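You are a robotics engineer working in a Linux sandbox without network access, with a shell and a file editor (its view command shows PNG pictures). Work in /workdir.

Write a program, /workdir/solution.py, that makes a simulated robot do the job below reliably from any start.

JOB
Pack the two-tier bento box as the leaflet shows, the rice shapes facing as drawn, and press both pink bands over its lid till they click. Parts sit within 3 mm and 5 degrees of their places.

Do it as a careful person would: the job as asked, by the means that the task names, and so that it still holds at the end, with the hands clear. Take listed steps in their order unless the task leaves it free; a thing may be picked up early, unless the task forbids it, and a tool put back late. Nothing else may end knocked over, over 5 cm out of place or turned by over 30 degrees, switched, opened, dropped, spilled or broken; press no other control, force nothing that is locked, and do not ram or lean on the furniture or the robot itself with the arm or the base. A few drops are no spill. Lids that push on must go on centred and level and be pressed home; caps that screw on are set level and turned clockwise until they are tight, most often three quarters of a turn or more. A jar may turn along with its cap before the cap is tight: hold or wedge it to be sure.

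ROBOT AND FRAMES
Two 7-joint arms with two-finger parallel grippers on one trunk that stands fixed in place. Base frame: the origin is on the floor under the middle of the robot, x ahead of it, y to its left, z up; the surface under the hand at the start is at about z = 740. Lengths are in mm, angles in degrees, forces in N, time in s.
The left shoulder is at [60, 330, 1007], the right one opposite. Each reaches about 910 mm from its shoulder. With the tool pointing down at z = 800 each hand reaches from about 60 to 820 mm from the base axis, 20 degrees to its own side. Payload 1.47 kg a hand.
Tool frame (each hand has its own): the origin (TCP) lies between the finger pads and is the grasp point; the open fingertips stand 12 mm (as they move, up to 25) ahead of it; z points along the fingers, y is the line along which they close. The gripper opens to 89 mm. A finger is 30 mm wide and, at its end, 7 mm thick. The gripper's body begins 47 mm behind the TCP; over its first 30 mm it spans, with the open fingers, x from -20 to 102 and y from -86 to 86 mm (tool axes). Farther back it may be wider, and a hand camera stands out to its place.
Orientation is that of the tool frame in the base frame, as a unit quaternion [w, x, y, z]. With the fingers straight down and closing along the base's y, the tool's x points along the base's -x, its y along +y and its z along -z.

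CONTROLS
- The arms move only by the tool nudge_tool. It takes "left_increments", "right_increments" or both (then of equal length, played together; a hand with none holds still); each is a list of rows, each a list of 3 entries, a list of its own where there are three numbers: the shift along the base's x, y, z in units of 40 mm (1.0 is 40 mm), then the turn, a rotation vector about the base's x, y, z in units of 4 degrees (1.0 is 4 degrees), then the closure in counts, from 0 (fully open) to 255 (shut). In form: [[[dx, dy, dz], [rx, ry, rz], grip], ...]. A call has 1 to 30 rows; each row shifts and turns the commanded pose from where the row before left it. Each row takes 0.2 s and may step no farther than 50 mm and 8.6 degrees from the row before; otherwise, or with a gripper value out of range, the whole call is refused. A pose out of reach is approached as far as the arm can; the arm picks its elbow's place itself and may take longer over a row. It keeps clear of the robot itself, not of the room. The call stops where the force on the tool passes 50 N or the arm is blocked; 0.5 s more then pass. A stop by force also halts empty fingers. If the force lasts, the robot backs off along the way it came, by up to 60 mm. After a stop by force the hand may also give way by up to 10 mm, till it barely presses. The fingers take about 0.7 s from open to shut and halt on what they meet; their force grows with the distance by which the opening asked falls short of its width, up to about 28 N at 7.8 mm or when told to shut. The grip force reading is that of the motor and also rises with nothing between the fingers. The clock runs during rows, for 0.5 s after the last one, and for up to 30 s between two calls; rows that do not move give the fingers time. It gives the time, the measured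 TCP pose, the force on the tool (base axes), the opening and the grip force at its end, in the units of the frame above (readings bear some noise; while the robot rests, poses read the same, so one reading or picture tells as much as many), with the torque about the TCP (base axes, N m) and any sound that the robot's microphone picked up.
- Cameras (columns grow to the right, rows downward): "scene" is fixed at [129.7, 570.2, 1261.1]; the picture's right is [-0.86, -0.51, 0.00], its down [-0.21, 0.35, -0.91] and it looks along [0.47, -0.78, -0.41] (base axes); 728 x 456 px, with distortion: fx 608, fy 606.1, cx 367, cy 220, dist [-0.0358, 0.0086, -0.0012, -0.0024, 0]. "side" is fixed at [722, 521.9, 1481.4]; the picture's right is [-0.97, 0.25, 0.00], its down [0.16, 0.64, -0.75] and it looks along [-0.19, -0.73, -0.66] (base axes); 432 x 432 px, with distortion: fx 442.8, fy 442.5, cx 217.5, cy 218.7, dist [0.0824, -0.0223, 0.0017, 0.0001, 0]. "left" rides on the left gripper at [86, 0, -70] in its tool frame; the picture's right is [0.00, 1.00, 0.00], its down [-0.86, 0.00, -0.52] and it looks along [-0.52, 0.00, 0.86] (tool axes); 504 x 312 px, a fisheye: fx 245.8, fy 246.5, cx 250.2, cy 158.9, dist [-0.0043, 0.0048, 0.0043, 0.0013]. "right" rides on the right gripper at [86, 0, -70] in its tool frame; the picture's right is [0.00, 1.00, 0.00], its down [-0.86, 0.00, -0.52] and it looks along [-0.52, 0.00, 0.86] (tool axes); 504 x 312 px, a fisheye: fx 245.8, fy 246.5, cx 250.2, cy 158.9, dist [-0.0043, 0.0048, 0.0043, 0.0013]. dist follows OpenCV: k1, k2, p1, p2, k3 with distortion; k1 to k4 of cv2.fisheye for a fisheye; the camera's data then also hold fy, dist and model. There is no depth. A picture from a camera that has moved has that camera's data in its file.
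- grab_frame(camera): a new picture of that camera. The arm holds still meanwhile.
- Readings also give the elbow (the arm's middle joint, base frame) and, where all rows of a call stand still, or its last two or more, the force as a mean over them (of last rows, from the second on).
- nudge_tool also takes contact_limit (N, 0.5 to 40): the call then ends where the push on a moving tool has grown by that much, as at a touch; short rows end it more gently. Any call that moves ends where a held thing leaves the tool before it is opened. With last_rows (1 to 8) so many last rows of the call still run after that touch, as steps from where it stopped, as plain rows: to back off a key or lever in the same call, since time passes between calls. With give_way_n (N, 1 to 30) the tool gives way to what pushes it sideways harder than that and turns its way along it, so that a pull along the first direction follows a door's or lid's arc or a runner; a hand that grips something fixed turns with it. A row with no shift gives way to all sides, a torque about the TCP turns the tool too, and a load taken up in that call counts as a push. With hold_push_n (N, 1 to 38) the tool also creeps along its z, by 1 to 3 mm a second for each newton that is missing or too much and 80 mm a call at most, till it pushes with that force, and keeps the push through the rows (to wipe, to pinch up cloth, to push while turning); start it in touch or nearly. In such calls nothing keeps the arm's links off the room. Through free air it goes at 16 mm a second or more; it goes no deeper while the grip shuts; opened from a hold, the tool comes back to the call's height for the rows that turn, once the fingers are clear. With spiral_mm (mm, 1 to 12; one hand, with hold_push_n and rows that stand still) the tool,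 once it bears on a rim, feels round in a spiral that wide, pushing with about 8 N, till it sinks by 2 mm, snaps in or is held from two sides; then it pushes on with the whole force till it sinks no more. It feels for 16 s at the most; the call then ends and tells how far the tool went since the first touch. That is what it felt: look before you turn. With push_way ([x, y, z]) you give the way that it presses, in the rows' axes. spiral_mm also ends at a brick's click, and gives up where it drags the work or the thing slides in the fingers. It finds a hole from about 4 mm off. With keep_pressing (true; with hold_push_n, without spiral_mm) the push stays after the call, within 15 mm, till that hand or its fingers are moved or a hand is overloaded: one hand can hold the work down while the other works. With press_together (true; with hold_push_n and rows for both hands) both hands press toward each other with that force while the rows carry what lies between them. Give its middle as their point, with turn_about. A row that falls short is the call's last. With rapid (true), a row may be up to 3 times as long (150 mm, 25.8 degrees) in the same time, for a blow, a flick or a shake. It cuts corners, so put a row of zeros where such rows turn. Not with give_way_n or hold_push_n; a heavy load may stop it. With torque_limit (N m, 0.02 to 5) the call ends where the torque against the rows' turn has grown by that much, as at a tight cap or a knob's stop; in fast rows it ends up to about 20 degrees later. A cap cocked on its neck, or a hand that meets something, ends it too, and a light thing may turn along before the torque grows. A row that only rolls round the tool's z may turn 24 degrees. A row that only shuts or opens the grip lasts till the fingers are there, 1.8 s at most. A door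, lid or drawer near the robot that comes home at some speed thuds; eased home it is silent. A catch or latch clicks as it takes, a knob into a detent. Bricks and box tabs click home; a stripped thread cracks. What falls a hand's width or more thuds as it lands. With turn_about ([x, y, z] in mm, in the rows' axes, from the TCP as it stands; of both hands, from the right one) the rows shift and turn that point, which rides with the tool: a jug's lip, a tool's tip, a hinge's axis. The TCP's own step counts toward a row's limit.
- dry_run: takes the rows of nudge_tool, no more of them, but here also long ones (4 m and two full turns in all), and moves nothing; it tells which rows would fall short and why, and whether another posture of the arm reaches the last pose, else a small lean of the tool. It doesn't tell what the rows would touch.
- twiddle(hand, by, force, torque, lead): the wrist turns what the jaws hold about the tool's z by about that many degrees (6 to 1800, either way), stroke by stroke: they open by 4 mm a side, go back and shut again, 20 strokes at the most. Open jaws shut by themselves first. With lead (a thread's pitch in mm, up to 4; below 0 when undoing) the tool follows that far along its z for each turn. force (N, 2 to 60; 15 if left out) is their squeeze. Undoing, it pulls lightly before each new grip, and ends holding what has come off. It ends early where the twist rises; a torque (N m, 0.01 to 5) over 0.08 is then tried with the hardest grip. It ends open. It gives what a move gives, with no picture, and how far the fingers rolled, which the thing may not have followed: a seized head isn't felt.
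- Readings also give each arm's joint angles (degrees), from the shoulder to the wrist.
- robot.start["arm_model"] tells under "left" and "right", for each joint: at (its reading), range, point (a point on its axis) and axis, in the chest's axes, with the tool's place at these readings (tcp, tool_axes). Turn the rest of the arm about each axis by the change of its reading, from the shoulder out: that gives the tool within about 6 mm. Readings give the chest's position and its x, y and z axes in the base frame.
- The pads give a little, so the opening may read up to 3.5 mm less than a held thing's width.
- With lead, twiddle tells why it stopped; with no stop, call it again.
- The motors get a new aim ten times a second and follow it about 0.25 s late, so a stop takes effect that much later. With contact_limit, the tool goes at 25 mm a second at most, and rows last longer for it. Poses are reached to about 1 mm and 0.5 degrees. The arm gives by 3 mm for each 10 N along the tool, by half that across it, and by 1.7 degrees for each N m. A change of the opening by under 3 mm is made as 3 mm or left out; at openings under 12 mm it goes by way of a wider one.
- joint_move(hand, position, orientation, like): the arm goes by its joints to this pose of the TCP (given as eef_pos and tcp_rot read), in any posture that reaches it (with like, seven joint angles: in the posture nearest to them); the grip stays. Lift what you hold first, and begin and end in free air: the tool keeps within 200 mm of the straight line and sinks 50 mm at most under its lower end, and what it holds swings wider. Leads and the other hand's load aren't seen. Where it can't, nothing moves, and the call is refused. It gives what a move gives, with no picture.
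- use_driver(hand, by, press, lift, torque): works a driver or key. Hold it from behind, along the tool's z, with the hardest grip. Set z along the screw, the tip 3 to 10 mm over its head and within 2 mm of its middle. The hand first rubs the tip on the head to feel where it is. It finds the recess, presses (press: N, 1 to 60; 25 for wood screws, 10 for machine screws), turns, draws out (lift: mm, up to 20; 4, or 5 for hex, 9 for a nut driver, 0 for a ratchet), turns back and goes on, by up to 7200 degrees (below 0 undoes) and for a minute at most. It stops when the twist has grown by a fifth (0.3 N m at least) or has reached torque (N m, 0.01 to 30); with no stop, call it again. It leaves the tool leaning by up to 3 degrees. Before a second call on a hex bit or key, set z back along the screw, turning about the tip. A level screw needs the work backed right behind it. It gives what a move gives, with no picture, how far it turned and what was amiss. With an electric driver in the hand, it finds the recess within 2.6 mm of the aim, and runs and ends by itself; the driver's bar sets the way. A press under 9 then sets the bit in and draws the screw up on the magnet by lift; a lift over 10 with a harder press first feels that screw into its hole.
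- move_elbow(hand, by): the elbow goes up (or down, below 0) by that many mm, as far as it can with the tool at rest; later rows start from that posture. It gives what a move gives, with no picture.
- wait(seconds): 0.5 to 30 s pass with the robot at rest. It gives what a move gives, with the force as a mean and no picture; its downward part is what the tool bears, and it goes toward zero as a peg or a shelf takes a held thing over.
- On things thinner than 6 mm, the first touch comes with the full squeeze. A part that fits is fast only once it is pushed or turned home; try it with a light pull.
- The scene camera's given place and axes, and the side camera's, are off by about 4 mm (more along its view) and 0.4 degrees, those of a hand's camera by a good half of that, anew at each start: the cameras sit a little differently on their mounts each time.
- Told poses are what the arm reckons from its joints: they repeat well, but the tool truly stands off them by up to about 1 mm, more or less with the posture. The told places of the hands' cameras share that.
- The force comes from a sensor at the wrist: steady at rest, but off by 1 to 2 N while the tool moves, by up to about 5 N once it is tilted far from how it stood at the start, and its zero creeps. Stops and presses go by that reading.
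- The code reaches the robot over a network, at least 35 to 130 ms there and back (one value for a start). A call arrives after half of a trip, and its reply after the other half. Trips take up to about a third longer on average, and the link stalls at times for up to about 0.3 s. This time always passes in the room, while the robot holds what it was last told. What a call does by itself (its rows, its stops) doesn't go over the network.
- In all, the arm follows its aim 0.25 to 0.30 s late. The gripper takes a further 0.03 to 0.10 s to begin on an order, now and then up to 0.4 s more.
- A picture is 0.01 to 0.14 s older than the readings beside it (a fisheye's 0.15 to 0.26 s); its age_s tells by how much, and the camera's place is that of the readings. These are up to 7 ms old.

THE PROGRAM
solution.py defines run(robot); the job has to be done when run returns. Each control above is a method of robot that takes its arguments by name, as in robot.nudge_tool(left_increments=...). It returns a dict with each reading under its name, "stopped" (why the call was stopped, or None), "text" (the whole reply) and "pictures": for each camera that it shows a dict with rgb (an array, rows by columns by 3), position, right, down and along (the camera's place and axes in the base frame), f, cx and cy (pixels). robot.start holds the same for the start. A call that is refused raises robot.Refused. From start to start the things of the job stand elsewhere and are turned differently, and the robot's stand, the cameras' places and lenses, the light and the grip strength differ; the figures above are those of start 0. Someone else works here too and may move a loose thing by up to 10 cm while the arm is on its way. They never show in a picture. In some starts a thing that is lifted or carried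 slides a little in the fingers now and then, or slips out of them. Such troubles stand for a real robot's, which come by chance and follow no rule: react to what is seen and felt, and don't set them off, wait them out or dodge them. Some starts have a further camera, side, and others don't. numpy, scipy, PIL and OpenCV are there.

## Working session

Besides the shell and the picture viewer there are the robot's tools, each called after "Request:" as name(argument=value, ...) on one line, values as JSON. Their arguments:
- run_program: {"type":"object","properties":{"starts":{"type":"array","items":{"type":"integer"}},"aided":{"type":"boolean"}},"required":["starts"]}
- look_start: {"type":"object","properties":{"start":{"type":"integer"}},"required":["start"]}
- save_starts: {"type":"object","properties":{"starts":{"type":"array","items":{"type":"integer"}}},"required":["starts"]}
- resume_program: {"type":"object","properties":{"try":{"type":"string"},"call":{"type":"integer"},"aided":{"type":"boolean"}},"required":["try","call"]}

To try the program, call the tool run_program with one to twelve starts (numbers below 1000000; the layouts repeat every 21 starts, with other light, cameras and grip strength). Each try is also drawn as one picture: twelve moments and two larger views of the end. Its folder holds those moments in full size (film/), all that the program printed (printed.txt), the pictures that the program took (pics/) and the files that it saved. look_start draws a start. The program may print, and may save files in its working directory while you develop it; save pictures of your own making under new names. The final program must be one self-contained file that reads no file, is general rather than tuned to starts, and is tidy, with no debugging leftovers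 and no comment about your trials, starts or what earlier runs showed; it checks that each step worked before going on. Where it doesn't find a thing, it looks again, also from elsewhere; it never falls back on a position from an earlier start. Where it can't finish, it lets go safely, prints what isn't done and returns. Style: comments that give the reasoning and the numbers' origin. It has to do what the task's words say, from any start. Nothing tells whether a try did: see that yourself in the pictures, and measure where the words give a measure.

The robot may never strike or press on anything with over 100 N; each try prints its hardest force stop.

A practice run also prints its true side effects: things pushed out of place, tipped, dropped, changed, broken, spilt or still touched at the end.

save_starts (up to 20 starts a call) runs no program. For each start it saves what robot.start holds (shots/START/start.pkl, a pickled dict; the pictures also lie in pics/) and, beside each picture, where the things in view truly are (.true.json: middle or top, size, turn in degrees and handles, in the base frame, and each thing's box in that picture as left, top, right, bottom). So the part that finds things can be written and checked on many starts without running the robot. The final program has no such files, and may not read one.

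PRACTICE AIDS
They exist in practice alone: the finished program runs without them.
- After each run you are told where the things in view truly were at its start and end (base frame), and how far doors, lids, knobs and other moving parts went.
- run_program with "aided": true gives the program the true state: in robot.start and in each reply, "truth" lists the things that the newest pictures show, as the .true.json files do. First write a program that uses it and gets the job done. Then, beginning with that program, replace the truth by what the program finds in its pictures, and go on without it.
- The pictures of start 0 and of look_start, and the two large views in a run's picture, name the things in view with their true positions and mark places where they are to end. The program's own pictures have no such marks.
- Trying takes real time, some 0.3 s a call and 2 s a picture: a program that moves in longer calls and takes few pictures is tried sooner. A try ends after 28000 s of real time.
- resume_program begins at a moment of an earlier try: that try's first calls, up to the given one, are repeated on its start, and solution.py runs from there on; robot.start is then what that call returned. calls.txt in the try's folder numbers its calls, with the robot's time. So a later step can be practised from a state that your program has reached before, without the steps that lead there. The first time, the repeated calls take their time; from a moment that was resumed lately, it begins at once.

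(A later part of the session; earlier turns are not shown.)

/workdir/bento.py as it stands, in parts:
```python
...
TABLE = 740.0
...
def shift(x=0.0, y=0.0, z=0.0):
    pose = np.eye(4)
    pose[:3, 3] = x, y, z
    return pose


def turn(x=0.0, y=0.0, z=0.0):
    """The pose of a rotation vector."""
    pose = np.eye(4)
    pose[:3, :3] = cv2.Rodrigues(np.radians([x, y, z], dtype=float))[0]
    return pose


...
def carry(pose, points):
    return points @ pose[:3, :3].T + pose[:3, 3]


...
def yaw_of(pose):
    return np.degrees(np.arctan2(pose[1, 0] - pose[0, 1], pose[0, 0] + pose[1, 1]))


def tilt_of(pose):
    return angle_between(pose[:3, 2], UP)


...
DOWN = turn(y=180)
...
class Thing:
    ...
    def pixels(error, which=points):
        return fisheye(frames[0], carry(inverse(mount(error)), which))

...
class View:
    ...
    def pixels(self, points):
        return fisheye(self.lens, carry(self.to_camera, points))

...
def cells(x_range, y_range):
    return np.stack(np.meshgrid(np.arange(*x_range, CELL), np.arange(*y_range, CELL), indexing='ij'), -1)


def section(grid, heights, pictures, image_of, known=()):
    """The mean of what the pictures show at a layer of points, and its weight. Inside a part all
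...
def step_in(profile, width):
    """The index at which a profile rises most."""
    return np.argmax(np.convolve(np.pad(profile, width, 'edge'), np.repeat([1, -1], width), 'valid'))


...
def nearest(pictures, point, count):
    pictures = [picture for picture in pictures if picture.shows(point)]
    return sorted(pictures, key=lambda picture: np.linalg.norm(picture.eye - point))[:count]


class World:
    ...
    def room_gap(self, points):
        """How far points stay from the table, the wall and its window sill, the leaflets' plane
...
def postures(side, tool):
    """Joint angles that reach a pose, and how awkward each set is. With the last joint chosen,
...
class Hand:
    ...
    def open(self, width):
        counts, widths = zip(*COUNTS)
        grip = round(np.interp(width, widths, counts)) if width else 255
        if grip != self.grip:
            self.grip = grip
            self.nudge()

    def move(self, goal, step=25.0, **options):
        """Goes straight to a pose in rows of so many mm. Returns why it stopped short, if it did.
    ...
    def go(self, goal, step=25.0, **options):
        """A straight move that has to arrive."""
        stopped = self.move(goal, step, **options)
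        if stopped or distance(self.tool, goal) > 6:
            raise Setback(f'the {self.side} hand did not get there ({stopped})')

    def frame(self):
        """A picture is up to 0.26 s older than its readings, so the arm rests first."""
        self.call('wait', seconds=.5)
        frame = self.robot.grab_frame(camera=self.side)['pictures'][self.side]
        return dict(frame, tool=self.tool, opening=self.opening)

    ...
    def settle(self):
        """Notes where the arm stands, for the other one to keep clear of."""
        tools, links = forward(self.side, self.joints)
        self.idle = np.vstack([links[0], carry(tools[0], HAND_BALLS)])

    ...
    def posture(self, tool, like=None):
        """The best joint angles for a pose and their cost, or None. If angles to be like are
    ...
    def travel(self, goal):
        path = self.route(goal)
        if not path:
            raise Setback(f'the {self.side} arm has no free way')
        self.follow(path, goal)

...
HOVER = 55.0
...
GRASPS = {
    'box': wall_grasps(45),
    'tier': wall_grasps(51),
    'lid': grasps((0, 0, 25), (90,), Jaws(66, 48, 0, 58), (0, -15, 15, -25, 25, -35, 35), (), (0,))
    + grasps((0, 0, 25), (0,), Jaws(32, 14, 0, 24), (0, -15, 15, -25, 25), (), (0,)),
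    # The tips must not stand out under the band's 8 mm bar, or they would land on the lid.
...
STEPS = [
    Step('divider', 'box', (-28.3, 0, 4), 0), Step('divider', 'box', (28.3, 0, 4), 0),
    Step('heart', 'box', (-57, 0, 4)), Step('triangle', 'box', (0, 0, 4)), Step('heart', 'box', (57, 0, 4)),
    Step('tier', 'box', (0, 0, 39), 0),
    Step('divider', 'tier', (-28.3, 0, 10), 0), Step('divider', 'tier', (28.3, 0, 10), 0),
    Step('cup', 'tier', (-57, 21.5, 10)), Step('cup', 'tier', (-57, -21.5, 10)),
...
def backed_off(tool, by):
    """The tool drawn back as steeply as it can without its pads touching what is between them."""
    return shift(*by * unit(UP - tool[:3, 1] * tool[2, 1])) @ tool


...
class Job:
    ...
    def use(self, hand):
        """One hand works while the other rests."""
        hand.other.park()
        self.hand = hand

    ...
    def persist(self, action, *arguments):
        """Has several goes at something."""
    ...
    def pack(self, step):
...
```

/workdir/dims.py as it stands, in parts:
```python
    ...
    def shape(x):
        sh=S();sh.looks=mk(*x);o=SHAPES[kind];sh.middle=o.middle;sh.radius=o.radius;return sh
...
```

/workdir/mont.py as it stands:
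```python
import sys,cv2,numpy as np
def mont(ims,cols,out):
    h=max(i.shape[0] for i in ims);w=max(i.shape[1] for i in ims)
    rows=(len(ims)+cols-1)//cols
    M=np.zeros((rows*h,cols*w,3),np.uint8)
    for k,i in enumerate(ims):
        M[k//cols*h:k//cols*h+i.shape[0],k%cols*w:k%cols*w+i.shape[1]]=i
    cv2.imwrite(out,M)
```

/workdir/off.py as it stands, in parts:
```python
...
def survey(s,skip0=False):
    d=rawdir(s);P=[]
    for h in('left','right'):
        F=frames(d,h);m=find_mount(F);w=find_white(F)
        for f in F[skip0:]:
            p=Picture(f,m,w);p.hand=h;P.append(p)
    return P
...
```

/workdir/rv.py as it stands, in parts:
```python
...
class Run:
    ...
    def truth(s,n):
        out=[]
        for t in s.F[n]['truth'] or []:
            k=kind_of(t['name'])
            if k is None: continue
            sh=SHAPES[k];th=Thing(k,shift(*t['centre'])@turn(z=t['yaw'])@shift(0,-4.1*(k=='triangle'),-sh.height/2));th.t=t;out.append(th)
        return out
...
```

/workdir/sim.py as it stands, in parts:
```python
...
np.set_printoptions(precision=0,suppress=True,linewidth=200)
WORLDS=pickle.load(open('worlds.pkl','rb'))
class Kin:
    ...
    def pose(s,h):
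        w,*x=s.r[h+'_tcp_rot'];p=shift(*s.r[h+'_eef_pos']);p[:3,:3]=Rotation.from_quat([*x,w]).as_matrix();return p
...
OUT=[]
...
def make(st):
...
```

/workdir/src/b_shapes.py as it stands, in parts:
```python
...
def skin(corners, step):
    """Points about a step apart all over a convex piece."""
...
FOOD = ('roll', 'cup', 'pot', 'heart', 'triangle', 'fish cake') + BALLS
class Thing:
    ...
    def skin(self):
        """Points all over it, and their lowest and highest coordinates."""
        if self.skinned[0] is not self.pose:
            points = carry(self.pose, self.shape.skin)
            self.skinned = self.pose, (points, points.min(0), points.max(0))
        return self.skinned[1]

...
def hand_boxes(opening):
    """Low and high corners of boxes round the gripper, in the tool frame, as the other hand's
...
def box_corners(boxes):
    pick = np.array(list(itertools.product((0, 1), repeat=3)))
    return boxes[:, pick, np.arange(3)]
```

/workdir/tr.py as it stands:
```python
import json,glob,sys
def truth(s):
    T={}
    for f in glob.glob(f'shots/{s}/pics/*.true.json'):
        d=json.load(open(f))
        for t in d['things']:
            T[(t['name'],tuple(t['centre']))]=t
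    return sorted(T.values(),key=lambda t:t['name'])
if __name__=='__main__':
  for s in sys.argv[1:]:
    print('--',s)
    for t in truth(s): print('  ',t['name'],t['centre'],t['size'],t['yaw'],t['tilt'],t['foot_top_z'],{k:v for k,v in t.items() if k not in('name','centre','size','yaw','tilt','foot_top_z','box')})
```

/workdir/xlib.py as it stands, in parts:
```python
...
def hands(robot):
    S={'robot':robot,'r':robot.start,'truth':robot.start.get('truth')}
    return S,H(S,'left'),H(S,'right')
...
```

```bash
cd /workdir && cat > diag.py <<'E'
from sim import *
import sim
class Stop(Exception): pass
def why(j,thing):
    W=j.world;res=[]
    for g in GRASPS[thing.kind]:
        if g.jaws.wide<g.jaws.grip: continue
        for s in thing.shape.symmetries:
            tool=thing.pose@s@g.pose
            if tool[2,2]>-.45: continue
            for h in j.hands:
                gap=min(h.gap(backed_off(tool,b),g.jaws.wide,thing,8) for b in(0,12,30,HOVER))
                if gap>-3:
                    J=len(postures(h.side,tool)[0])>0
                    lo=h.posture(tool);hi=h.posture(backed_off(tool,HOVER))
                    res.append((gap,J,lo is not None,hi is not None,h,tool,g))
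    def who(h,tool,g):
        B=hand_boxes(g.jaws.wide);o={}
        for b in(0,30):
            t=backed_off(tool,b);c=carry(t,box_corners(B))
            o['wall']=min(o.get('wall',9),c[...,1].min()-W.wall);o['floor']=min(o.get('floor',9),c[...,2].min()-740);o['room']=min(o.get('room',9),W.room_gap(c).min())
            fl=W.floor;wl=W.wall;lf=W.left;W.floor=0;W.wall=-2000;W.left=2000
            for x in W.things:
                if x is not thing: o[x.kind]=min(o.get(x.kind,9),W.gap(t,B,[y for y in W.things if y is not x],9))
            W.floor,W.wall,W.left=fl,wl,lf
        return ' '.join(f'{k}{v:.1f}' for k,v in o.items() if v<1.3)
    out=f"   {thing.kind} at {thing.middle} yaw{yaw_of(thing.pose):.0f} up{thing.pose[:3,2]*100} wall gap {thing.skin[1][1]-W.wall:.0f} left {W.left:.0f}"
    for name,sel in(('free',[r for r in res if r[0]>=1.2]),('reach',[r for r in res if r[2] and r[3]])):
        if sel:
            r=max(sel,key=lambda r:(r[2] and r[3],r[2],r[1],r[0]));out+=f"\n     {name} {len(sel)}: gap{r[0]:.1f} ik{int(r[1])}{int(r[2])}{int(r[3])} {r[4].side} lean{tilt_of(r[5]@DOWN):.0f} {who(*r[4:])}"
    return out
_mr=Job.make_room
def mr(j,t,goals,packing):
    r=_mr(j,t,goals,packing)
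    if not r and (not packing or t.kind not in FOOD):
        print(sim.CUR,'FAIL',packing,why(j,t),flush=True)
        if not packing:
            j.stack.append(t);t.pose=shift(z=-500)@t.pose
            raise Stop()
    return r
Job.make_room=mr
def one2(st):
    sim.CUR=st;OUT.clear();R,j=make(st)
    j.persist(j.bring_box)
    for s in STEPS:
        try: j.pack(s)
        except Stop: pass
        except Setback as e: print(st,s.kind,OUT[-1],j.hand.tool[:3,3],j.hand.joints,flush=True);return
if __name__=='__main__':
    from multiprocessing import Pool
    with Pool(2) as p: p.map(one2,[int(a) for a in sys.argv[1:]] or range(21),1)
E
OMP_NUM_THREADS=1 timeout 570 python diag.py 2>&1 | cut -c1-200
```

```text
1 FAIL False    heart at [ 589. -465.  753.] yaw19 up[  0.  -0. 100.] wall gap -1 left 205
     reach 5: gap-1.7 ik111 right lean24 wall-1.5 room-1.5 tray-1.7
1 cup [the right arm has no free way:['fetch', 'take']] [ 494. -385.  788.] [  5.  45.  -2.  88. -19.  94. 160.]
0 FAIL False    fish cake at [ 901. -482.  750.] yaw16 up[ -0.   0. 100.] wall gap 84 left 127
     free 88: gap5.7 ik000 left lean24 
3 FAIL False    heart at [ 540. -457.  756.] yaw71 up[ 17. -39.  91.] wall gap 4 left 217
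     reach 2: gap-2.0 ik111 right lean31 floor-2.0 room-2.0 roll0.4
3 FAIL False    roll at [ 903. -429.  753.] yaw-2 up[ -0.  -0. 100.] wall gap 37 left 217
     free 122: gap8.0 ik000 left lean24 
4 FAIL False    triangle at [ 758. -415.  766.] yaw-91 up[-100.    2.    0.] wall gap 45 left 218
     reach 12: gap-2.2 ik111 right lean52 tray-2.2
4 FAIL True    divider at [568. 171. 764.] yaw114 up[  0.  -0. 100.] wall gap 634 left 218
     free 6: gap2.8 ik111 left lean57 
     reach 42: gap2.8 ik111 left lean57 
4 divider [the left arm has no free way:['set_aside', 'put_down']] [554. 164. 845.] [ 63.  15. -39. 133. -79.  25. 123.]
5 FAIL False    heart at [ 856. -398.  757.] yaw136 up[ 30. -14.  94.] wall gap 58 left 212
     free 100: gap8.0 ik000 left lean16 
     reach 3: gap0.9 ik111 right lean39 tray0.9
5 cup [the right arm has no free way:['fetch', 'take']] [ 485. -386.  788.] [  6.  43.  -3.  91. -18.  92. 160.]
6 FAIL False    meatball at [ 895. -391.  753.] yaw11 up[ -0.  -0. 100.] wall gap 79 left 209
     free 134: gap8.0 ik000 left lean0 
7 FAIL False    fish cake at [ 815. -416.  748.] yaw10 up[43. -7. 90.] wall gap 50 left 217
     reach 2: gap-2.3 ik111 right lean20 tray-2.3
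6 tomato [the right arm has no free way:['fetch', 'take']] [ 289. -339.  838.] [  2. -30.  -1. 166.  -7.  53. -24.]
8 FAIL True    divider at [678. 125. 764.] yaw71 up[ -0.  -0. 100.] wall gap 592 left 171
9 FAIL False    heart at [ 689. -465.  753.] yaw21 up[  0.  -0. 100.] wall gap -4 left 207
     reach 4: gap-2.4 ik111 right lean33 wall-2.4 room-2.4 tray-0.4
8 FAIL False    divider at [678. 125. 764.] yaw71 up[ -0.  -0. 100.] wall gap 592 left 171
9 FAIL True    divider at [748. 168. 764.] yaw85 up[ -0.  -0. 100.] wall gap 643 left 207
9 FAIL False    divider at [748. 168. 764.] yaw85 up[ -0.  -0. 100.] wall gap 643 left 207
9 cup [no camera gets there:['locate', 'picture_of']] [ 389. -139.  842.] [ 52.  25.   1. 106.  13.  46. 104.]
10 cup [the left arm has no free way:['use', 'park']] [ 515. -212.  842.] [  51.   51.    1.   63.  -10.   60. -123.]
8 FAIL False    tomato at [ 742. -467.  752.] yaw12 up[  0.   0. 100.] wall gap 3 left 171
     reach 15: gap1.2 ik111 right lean24 floor1.2 room1.2
11 FAIL False    tomato at [ 591. -536.  752.] yaw-3 up[ -0.   0. 100.] wall gap -18 left 188
8 FAIL False    fish cake at [ 815. -409.  751.] yaw1 up[59. -0. 81.] wall gap 57 left 171
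     reach 1: gap-2.9 ik111 right lean13 tray-2.9
11 FAIL False    roll at [ 678. -521.  753.] yaw10 up[  0.  -0. 100.] wall gap -7 left 188
     reach 8: gap0.4 ik111 right lean24 wall0.4 room0.4
12 roll [the right arm has no free way:['set_aside', 'put_down']] [ 497. -439.  835.] [ -4.  20.   7. 119. 137. -34. 138.]
14 FAIL False    meatball at [ 727. -568.  753.] yaw-2 up[  0.   0. 100.] wall gap -1 left 112
     reach 7: gap0.4 ik111 right lean24 wall0.4 floor1.2 room0.4
15 FAIL False    heart at [ 531. -505.  756.] yaw-2 up[ -1. -35.  94.] wall gap 4 left 186
15 FAIL True    divider at [652. 144. 764.] yaw101 up[ -0.   0. 100.] wall gap 665 left 186
15 FAIL False    divider at [652. 144. 764.] yaw101 up[ -0.   0. 100.] wall gap 665 left 186
15 FAIL False    meatball at [ 860. -499.  753.] yaw-5 up[ -0.  -0. 100.] wall gap 19 left 186
     free 46: gap5.2 ik000 left lean24 
13 meatball [no hand can take the meatball:['one2', 'pack']] [ 335. -306.  828.] [ 96.  -4. -70. 146. 147. -34. -82.]
17 FAIL False    heart at [ 883. -382.  753.] yaw148 up[  0.   0. 100.] wall gap 77 left 236
     free 58: gap8.0 ik000 left lean0 
18 FAIL False    triangle at [ 681. -279.  752.] yaw61 up[ -3. -34.  94.] wall gap 176 left 230
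19 FAIL True    divider at [623. 166. 764.] yaw98 up[ -0.   0. 100.] wall gap 639 left 208
19 FAIL False    divider at [623. 166. 764.] yaw98 up[ -0.   0. 100.] wall gap 639 left 208
18 FAIL False    roll at [ 925. -378.  753.] yaw8 up[  0.  -0. 100.] wall gap 86 left 230
     free 14: gap3.5 ik000 left lean57 
20 triangle [the right arm has no free way:['pack', 'insert']] [ 519. -210.  828.] [  3.   9.   8. 135.  22.  29. 110.]
```

```bash
cd /workdir
cat > t.py <<'E'
from off import *
import pickle
WORLDS=pickle.load(open('worlds.pkl','rb'))
ims=[]
for s in (4,8,9,15,19,0):
    P=survey(s);T,wall=WORLDS[s];T=[Thing(k,p) for k,p in T];left=max(t.skin[2][1] for t in T[1:])
    g=np.stack(np.meshgrid(np.arange(900,380,-1.6),np.arange(left+190,left-130,-1.6),indexing='ij'),-1)
    row=[]
    for z in (TABLE+10,):
        im=np.dstack([section(g,z,P,lambda p:np.ascontiguousarray(p.rgb[...,c]))[0] for c in(2,1,0)]);im=np.clip(im,0,255).astype(np.uint8).copy()
        for d in(0,50,100): cv2.line(im,(int((190-d)/1.6),0),(int((190-d)/1.6),20),(0,255,255))
        cv2.putText(im,f'{s} w{wall:.0f} l{left:.0f}',(2,318),0,.5,(0,255,255));ims.append(im)
    w=[]
    for xr in((330,500),(500,670),(670,840)):
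        grid=cells(xr,(-720,-380));wood,weight=section(grid,TABLE,P,warmth);wood=(wood*weight).sum(0)/(weight.sum(0)+1);w.append(grid[0,step_in(np.maximum.accumulate(wood),6),1]-1)
    print(s,wall,w)
mont(ims,6,'v/a.png')
print([ (t['name'],t['centre'],t['tilt']) for t in truth(11) if t['centre'][1]<-480])
P=survey(11);w=[]
for xr in((330,500),(500,670),(670,840)):
    grid=cells(xr,(-720,-380));wood,weight=section(grid,TABLE,P,warmth);wood=(wood*weight).sum(0)/(weight.sum(0)+1);w.append(grid[0,step_in(np.maximum.accumulate(wood),6),1]-1)
print(w,WORLDS[11][1])
for s in range(21): print(s,WORLDS[s][1],min((t['centre'][1],t['name'][:6],t['centre'][0]) for t in truth(s)),end='; ')
E
OMP_NUM_THREADS=1 python t.py
```

```text
4 -483.0 [np.float64(-483.0), np.float64(-481.0), np.float64(-483.0)]
8 -483.0 [np.float64(-483.0), np.float64(-481.0), np.float64(-483.0)]
9 -481.0 [np.float64(-481.0), np.float64(-481.0), np.float64(-483.0)]
15 -531.0 [np.float64(-531.0), np.float64(-533.0), np.float64(-531.0)]
19 -481.0 [np.float64(-481.0), np.float64(-481.0), np.float64(-483.0)]
0 -583.0 [np.float64(-585.0), np.float64(-583.0), np.float64(-583.0)]
[('cherry tomato', [591.0, -537.0, 752.0], 176), ('omelette roll', [678.0, -522.0, 753.0], 0)]
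[np.float64(-531.0), np.float64(-531.0), np.float64(-533.0)] -531.0
0 -583.0 (-566.0, 'meatba', 743.0); 1 -483.0 (-464.0, 'heart ', 590.0); 2 -583.0 (-527.0, 'heart ', 574.0); 3 -483.0 (-456.0, 'heart ', 541.0); 4 -483.0 (-411.0, 'omelet', 697.0); 5 -483.0 (-448.0, 'omelet', 631.0); 6 -483.0 (-468.0, 'cherry', 592.0); 7 -483.0 (-465.0, 'cherry', 669.0); 8 -483.0 (-468.0, 'cherry', 743.0); 9 -481.0 (-466.0, 'heart ', 690.0); 10 -483.0 (-437.0, 'triang', 629.0); 11 -531.0 (-537.0, 'cherry', 591.0); 12 -483.0 (-454.0, 'orange', 652.0); 13 -481.0 (-410.0, 'triang', 644.0); 14 -581.0 (-570.0, 'meatba', 728.0); 15 -531.0 (-516.0, 'cherry', 639.0); 16 -481.0 (-461.0, 'meatba', 708.0); 17 -483.0 (-467.0, 'cherry', 673.0); 18 -481.0 (-452.0, 'cherry', 599.0); 19 -481.0 (-463.0, 'omelet', 676.0); 20 -481.0 (-458.0, 'heart ', 623.0); 
```

View /workdir/v/a.png

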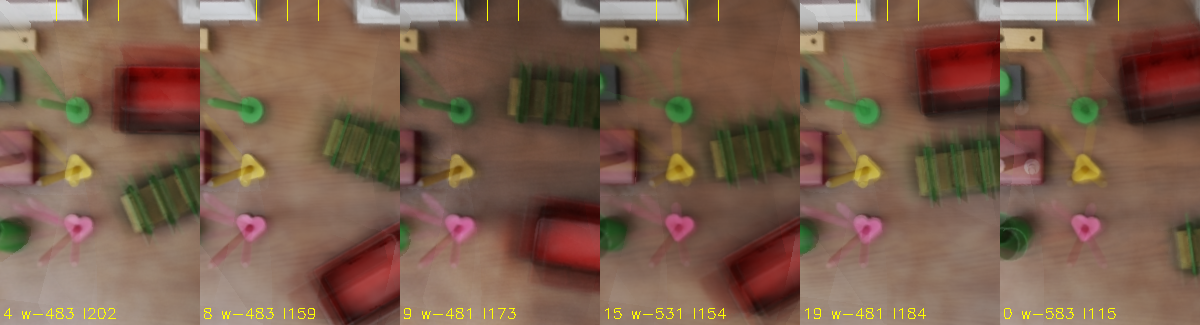

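```bash
cd /workdir && cat > t.py <<'E'
from off import *
ims=[]
for s,pt in ((11,(620,-530,752)),(9,(690,-466,752)),(14,(728,-570,752))):
    P=survey(s);pt=np.array(pt,float)
    for p in nearest(P,pt,2):
        c=p.pixels(pt);k=3;r=60;M=np.array([[k,0,-(c[0]-r)*k],[0,k,-(c[1]-r*.7)*k]])
        im=cv2.warpAffine(np.clip(p.rgb,0,255).astype(np.uint8)[:,:,::-1].copy(),M,(2*r*k,int(1.4*r*k)),flags=cv2.INTER_CUBIC)
        w={11:-533,9:-483,14:-583}[s]
        for u in p.pixels(np.array([(x,w,740.) for x in range(500,850,10)]))@M[:,:2].T+M[:,2]: cv2.circle(im,tuple(np.round(u).astype(int)),1,(255,255,0),-1)
        ims.append(im)
mont([ims[i] for i in(0,2,4,1,3,5)],3,'v/a.png')
E
OMP_NUM_THREADS=1 python t.py
```

```text
(no output)
```

View /workdir/v/a.png

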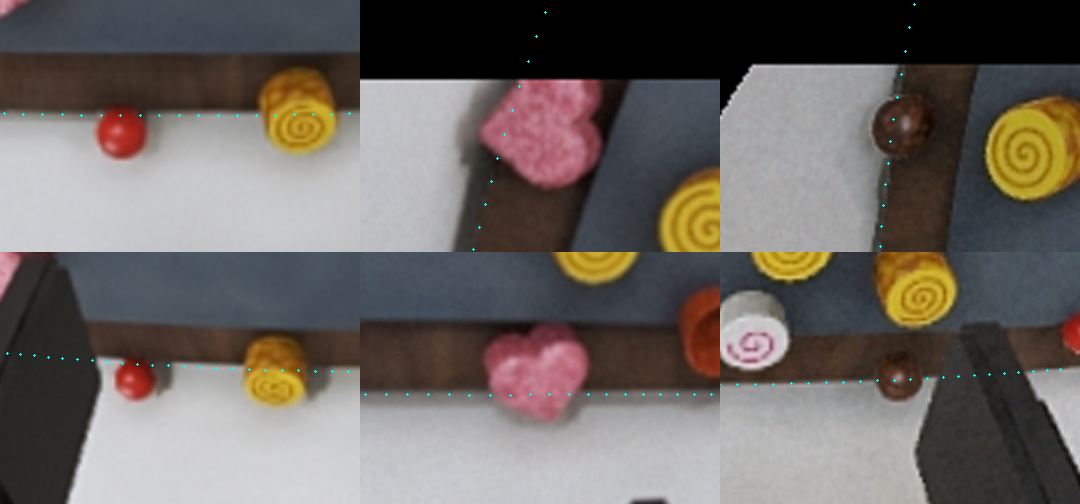

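```bash
cd /workdir && cat > x1.py <<'E'

def run(robot):
    j=Job(robot);h=j.hands[1];W=j.world
    h.go(shift(y=max(-300-h.tool[1,3],0))@h.aim);h.settle();j.use(h)
    h.open(0)
    for x in (620,760):
        T=shift(x,-400,930)@turn(z=90)@turn(y=50)@DOWN
        if (T[:3,2])[1]>0: T=shift(x,-400,930)@turn(z=-90)@turn(y=50)@DOWN
        h.travel(T)
        s=h.move(shift(y=-230)@T,4,contact_limit=2.5)
        c=carry(h.tool,np.array([(s*15.5,0,24.9) for s in(-1,1)]))
        print(x,s and s[:30],c[:,1].min().round(1),h.force)
        h.go(shift(y=40)@h.aim);h.frame()
        h.go(shift(y=-400-h.aim[1,3])@h.aim)
E
cat bento.py x1.py > solution.py
```

```text
(no output)
```

Request:
run_program(starts=[0,1,11,15])

```text
start 0: the program ran to its end; ended at 46 s after 21 calls; force stops 0; side effects: none; picture: runs/028_start0/film.png
truly, at the start (base frame, mm): bento box middle [670.0, -225.0, 763.0], turned -90.0 degrees; upper bento tier middle [762.0, 23.0, 766.0], turned 99.0 degrees; bento lid middle [794.0, -211.0, 760.0], turned -90.0 degrees; green divider middle [504.0, 0.0, 764.0], turned -82.0 degrees; green divider middle [509.0, -39.0, 764.0], turned -82.0 degrees; green divider middle [515.0, -79.0, 764.0], turned -82.0 degrees; green divider middle [520.0, -119.0, 764.0], turned -82.0 degrees; heart onigiri middle [647.0, -405.0, 762.0], turned 13.0 degrees; heart onigiri middle [379.0, -505.0, 753.0], turned -75.0 degrees; triangle onigiri middle [527.0, -314.0, 753.0], turned -70.0 degrees; orange food cup middle [371.0, -341.0, 750.0], turned 97.0 degrees; omelette roll middle [649.0, -483.0, 762.0], turned -76.0 degrees; orange food cup middle [752.0, -361.0, 759.0], turned -114.0 degrees; omelette roll middle [536.0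, -462.0, 762.0], turned -120.0 degrees; cherry tomato middle [447.0, -453.0, 752.0], turned -81.0 degrees; meatball middle [743.0, -566.0, 752.0], turned -60.0 degrees
truly, at the end (base frame, mm): bento box middle [670.0, -225.0, 763.0], turned -90.0 degrees; upper bento tier middle [762.0, 23.0, 766.0], turned 99.0 degrees; bento lid middle [794.0, -211.0, 760.0], turned -90.0 degrees; green divider middle [504.0, 0.0, 764.0], turned -82.0 degrees; green divider middle [509.0, -39.0, 764.0], turned -82.0 degrees; green divider middle [515.0, -79.0, 764.0], turned -82.0 degrees; green divider middle [520.0, -119.0, 764.0], turned -82.0 degrees; heart onigiri middle [647.0, -405.0, 762.0], turned 13.0 degrees; heart onigiri middle [379.0, -505.0, 753.0], turned -75.0 degrees; triangle onigiri middle [527.0, -314.0, 753.0], turned -70.0 degrees; orange food cup middle [371.0, -341.0, 750.0], turned 97.0 degrees; omelette roll middle [649.0, -483.0, 762.0], turned -76.0 degrees; orange food cup middle [752.0, -361.0, 759.0], turned -114.0 degrees; omelette roll middle [536.0, -462.0, 762.0], turned -120.0 degrees; cherry tomato middle [447.0, -453.0, 752.0], turned -81.0 degrees; meatball middle [743.0, -566.0, 752.0], turned -60.0 degrees
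620 stopped in row 15 (right hand) -600.5 [ 1.  -0.1 -2.8]
760 stopped in row 15 (right hand) -600.6 [ 0.7 -0.3 -2.6]

start 1: the program ran to its end; ended at 33 s after 19 calls; force stops 0; side effects: none; picture: runs/028_start1/film.png
truly, at the start (base frame, mm): bento box middle [672.0, -107.0, 763.0], turned -90.0 degrees; upper bento tier middle [717.0, 97.0, 766.0], turned 75.0 degrees; bento lid middle [800.0, -125.0, 760.0], turned -92.0 degrees; green divider middle [564.0, 146.0, 764.0], turned -116.0 degrees; green divider middle [547.0, 110.0, 764.0], turned -116.0 degrees; green divider middle [529.0, 74.0, 764.0], turned -116.0 degrees; green divider middle [512.0, 38.0, 764.0], turned -116.0 degrees; heart onigiri middle [590.0, -464.0, 753.0], turned 21.0 degrees; heart onigiri middle [510.0, -378.0, 762.0], turned 105.0 degrees; triangle onigiri middle [444.0, -244.0, 753.0], turned 119.0 degrees; orange food cup middle [422.0, -427.0, 750.0], turned -60.0 degrees; omelette roll middle [842.0, -436.0, 758.0], turned 139.0 degrees; orange food cup middle [419.0, -340.0, 750.0], turned 128.0 degrees; omelette roll middle [616.0, -391.0, 762.0], turned 129.0 degrees; cherry tomato middle [658.0, -246.0, 752.0], turned 40.0 degrees; meatball middle [757.0, -228.0, 752.0], turned 136.0 degrees
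truly, at the end (base frame, mm): bento box middle [672.0, -107.0, 763.0], turned -90.0 degrees; upper bento tier middle [717.0, 97.0, 766.0], turned 75.0 degrees; bento lid middle [800.0, -125.0, 760.0], turned -92.0 degrees; green divider middle [564.0, 146.0, 764.0], turned -116.0 degrees; green divider middle [547.0, 110.0, 764.0], turned -116.0 degrees; green divider middle [529.0, 74.0, 764.0], turned -116.0 degrees; green divider middle [512.0, 38.0, 764.0], turned -116.0 degrees; heart onigiri middle [590.0, -464.0, 753.0], turned 21.0 degrees; heart onigiri middle [510.0, -378.0, 762.0], turned 105.0 degrees; triangle onigiri middle [444.0, -244.0, 753.0], turned 119.0 degrees; orange food cup middle [422.0, -427.0, 750.0], turned -60.0 degrees; omelette roll middle [842.0, -436.0, 758.0], turned 139.0 degrees; orange food cup middle [419.0, -340.0, 750.0], turned 128.0 degrees; omelette roll middle [616.0, -391.0, 762.0], turned 129.0 degrees; cherry tomato middle [658.0, -246.0, 752.0], turned 40.0 degrees; meatball middle [757.0, -228.0, 752.0], turned 136.0 degrees
620 stopped in row 20 (right hand) -501.2 [-1.3 -0.1  2.8]
760 stopped in row 20 (right hand) -501.3 [-1.8 -0.2  2.6]

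start 11: the program ran to its end; ended at 40 s after 21 calls; force stops 0; side effects: none; picture: runs/028_start11/film.png
truly, at the start (base frame, mm): bento box middle [670.0, -175.0, 763.0], turned -90.0 degrees; upper bento tier middle [676.0, 81.0, 766.0], turned -78.0 degrees; bento lid middle [800.0, -175.0, 760.0], turned -92.0 degrees; green divider middle [495.0, 47.0, 764.0], turned -99.0 degrees; green divider middle [489.0, 8.0, 764.0], turned -99.0 degrees; green divider middle [483.0, -32.0, 764.0], turned -99.0 degrees; green divider middle [477.0, -72.0, 764.0], turned -99.0 degrees; heart onigiri middle [476.0, -277.0, 753.0], turned 56.0 degrees; heart onigiri middle [544.0, -435.0, 762.0], turned 84.0 degrees; triangle onigiri middle [357.0, -317.0, 753.0], turned 28.0 degrees; orange food cup middle [652.0, -314.0, 759.0], turned 131.0 degrees; omelette roll middle [678.0, -522.0, 753.0], turned -64.0 degrees; orange food cup middle [566.0, -347.0, 759.0], turned -102.0 degrees; omelette roll middle [385.0, -468.0, 753.0], turned -33.0 degrees; cherry tomato middle [591.0, -537.0, 752.0], turned -105.0 degrees; meatball middle [553.0, -261.0, 752.0], turned -85.0 degrees
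truly, at the end (base frame, mm): bento box middle [670.0, -175.0, 763.0], turned -90.0 degrees; upper bento tier middle [676.0, 81.0, 766.0], turned -78.0 degrees; bento lid middle [800.0, -175.0, 760.0], turned -92.0 degrees; green divider middle [495.0, 47.0, 764.0], turned -99.0 degrees; green divider middle [489.0, 8.0, 764.0], turned -99.0 degrees; green divider middle [483.0, -32.0, 764.0], turned -99.0 degrees; green divider middle [477.0, -72.0, 764.0], turned -99.0 degrees; heart onigiri middle [476.0, -277.0, 753.0], turned 56.0 degrees; heart onigiri middle [544.0, -435.0, 762.0], turned 84.0 degrees; triangle onigiri middle [357.0, -317.0, 753.0], turned 28.0 degrees; orange food cup middle [652.0, -314.0, 759.0], turned 131.0 degrees; omelette roll middle [678.0, -522.0, 753.0], turned -64.0 degrees; orange food cup middle [566.0, -347.0, 759.0], turned -102.0 degrees; omelette roll middle [385.0, -468.0, 753.0], turned -33.0 degrees; cherry tomato middle [591.0, -537.0, 752.0], turned -105.0 degrees; meatball middle [553.0, -261.0, 752.0], turned -85.0 degrees
620 stopped in row 3 (right hand): -550.2 [-0.3  0.6  0. ]
760 stopped in row 3 (right hand): -550.2 [-0.6  1.2  0.2]

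start 15: the program ran to its end; ended at 41 s after 20 calls; force stops 0; side effects: none; picture: runs/028_start15/film.png
truly, at the start (base frame, mm): bento box middle [672.0, -156.0, 763.0], turned -94.0 degrees; upper bento tier middle [476.0, 41.0, 766.0], turned -61.0 degrees; bento lid middle [798.0, -147.0, 760.0], turned -91.0 degrees; green divider middle [649.0, 144.0, 764.0], turned -79.0 degrees; green divider middle [657.0, 105.0, 764.0], turned -79.0 degrees; green divider middle [664.0, 66.0, 764.0], turned -79.0 degrees; green divider middle [672.0, 27.0, 764.0], turned -79.0 degrees; heart onigiri middle [581.0, -299.0, 759.0], turned 9.0 degrees; heart onigiri middle [531.0, -504.0, 758.0], turned -3.0 degrees; triangle onigiri middle [437.0, -133.0, 753.0], turned 55.0 degrees; orange food cup middle [475.0, -300.0, 750.0], turned 74.0 degrees; omelette roll middle [399.0, -247.0, 753.0], turned -16.0 degrees; orange food cup middle [682.0, -321.0, 759.0], turned -26.0 degrees; omelette roll middle [722.0, -413.0, 762.0], turned 106.0 degrees; cherry tomato middle [639.0, -516.0, 752.0], turned -33.0 degrees; meatball middle [851.0, -491.0, 753.0], turned 61.0 degrees
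truly, at the end (base frame, mm): bento box middle [672.0, -156.0, 763.0], turned -94.0 degrees; upper bento tier middle [476.0, 41.0, 766.0], turned -61.0 degrees; bento lid middle [798.0, -147.0, 760.0], turned -91.0 degrees; green divider middle [649.0, 144.0, 764.0], turned -79.0 degrees; green divider middle [657.0, 105.0, 764.0], turned -79.0 degrees; green divider middle [664.0, 66.0, 764.0], turned -79.0 degrees; green divider middle [672.0, 27.0, 764.0], turned -79.0 degrees; heart onigiri middle [581.0, -299.0, 759.0], turned 9.0 degrees; heart onigiri middle [531.0, -504.0, 758.0], turned -3.0 degrees; triangle onigiri middle [437.0, -133.0, 753.0], turned 55.0 degrees; orange food cup middle [475.0, -300.0, 750.0], turned 74.0 degrees; omelette roll middle [399.0, -247.0, 753.0], turned -16.0 degrees; orange food cup middle [682.0, -321.0, 759.0], turned -26.0 degrees; omelette roll middle [722.0, -413.0, 762.0], turned 106.0 degrees; cherry tomato middle [639.0, -516.0, 752.0], turned -33.0 degrees; meatball middle [851.0, -491.0, 753.0], turned 61.0 degrees
620 stopped in row 2 (right hand): -550.4 [-0.7  0.2  0.4]
760 stopped in row 2 (right hand): -550.3 [-0.5 -0.3  0.4]
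```

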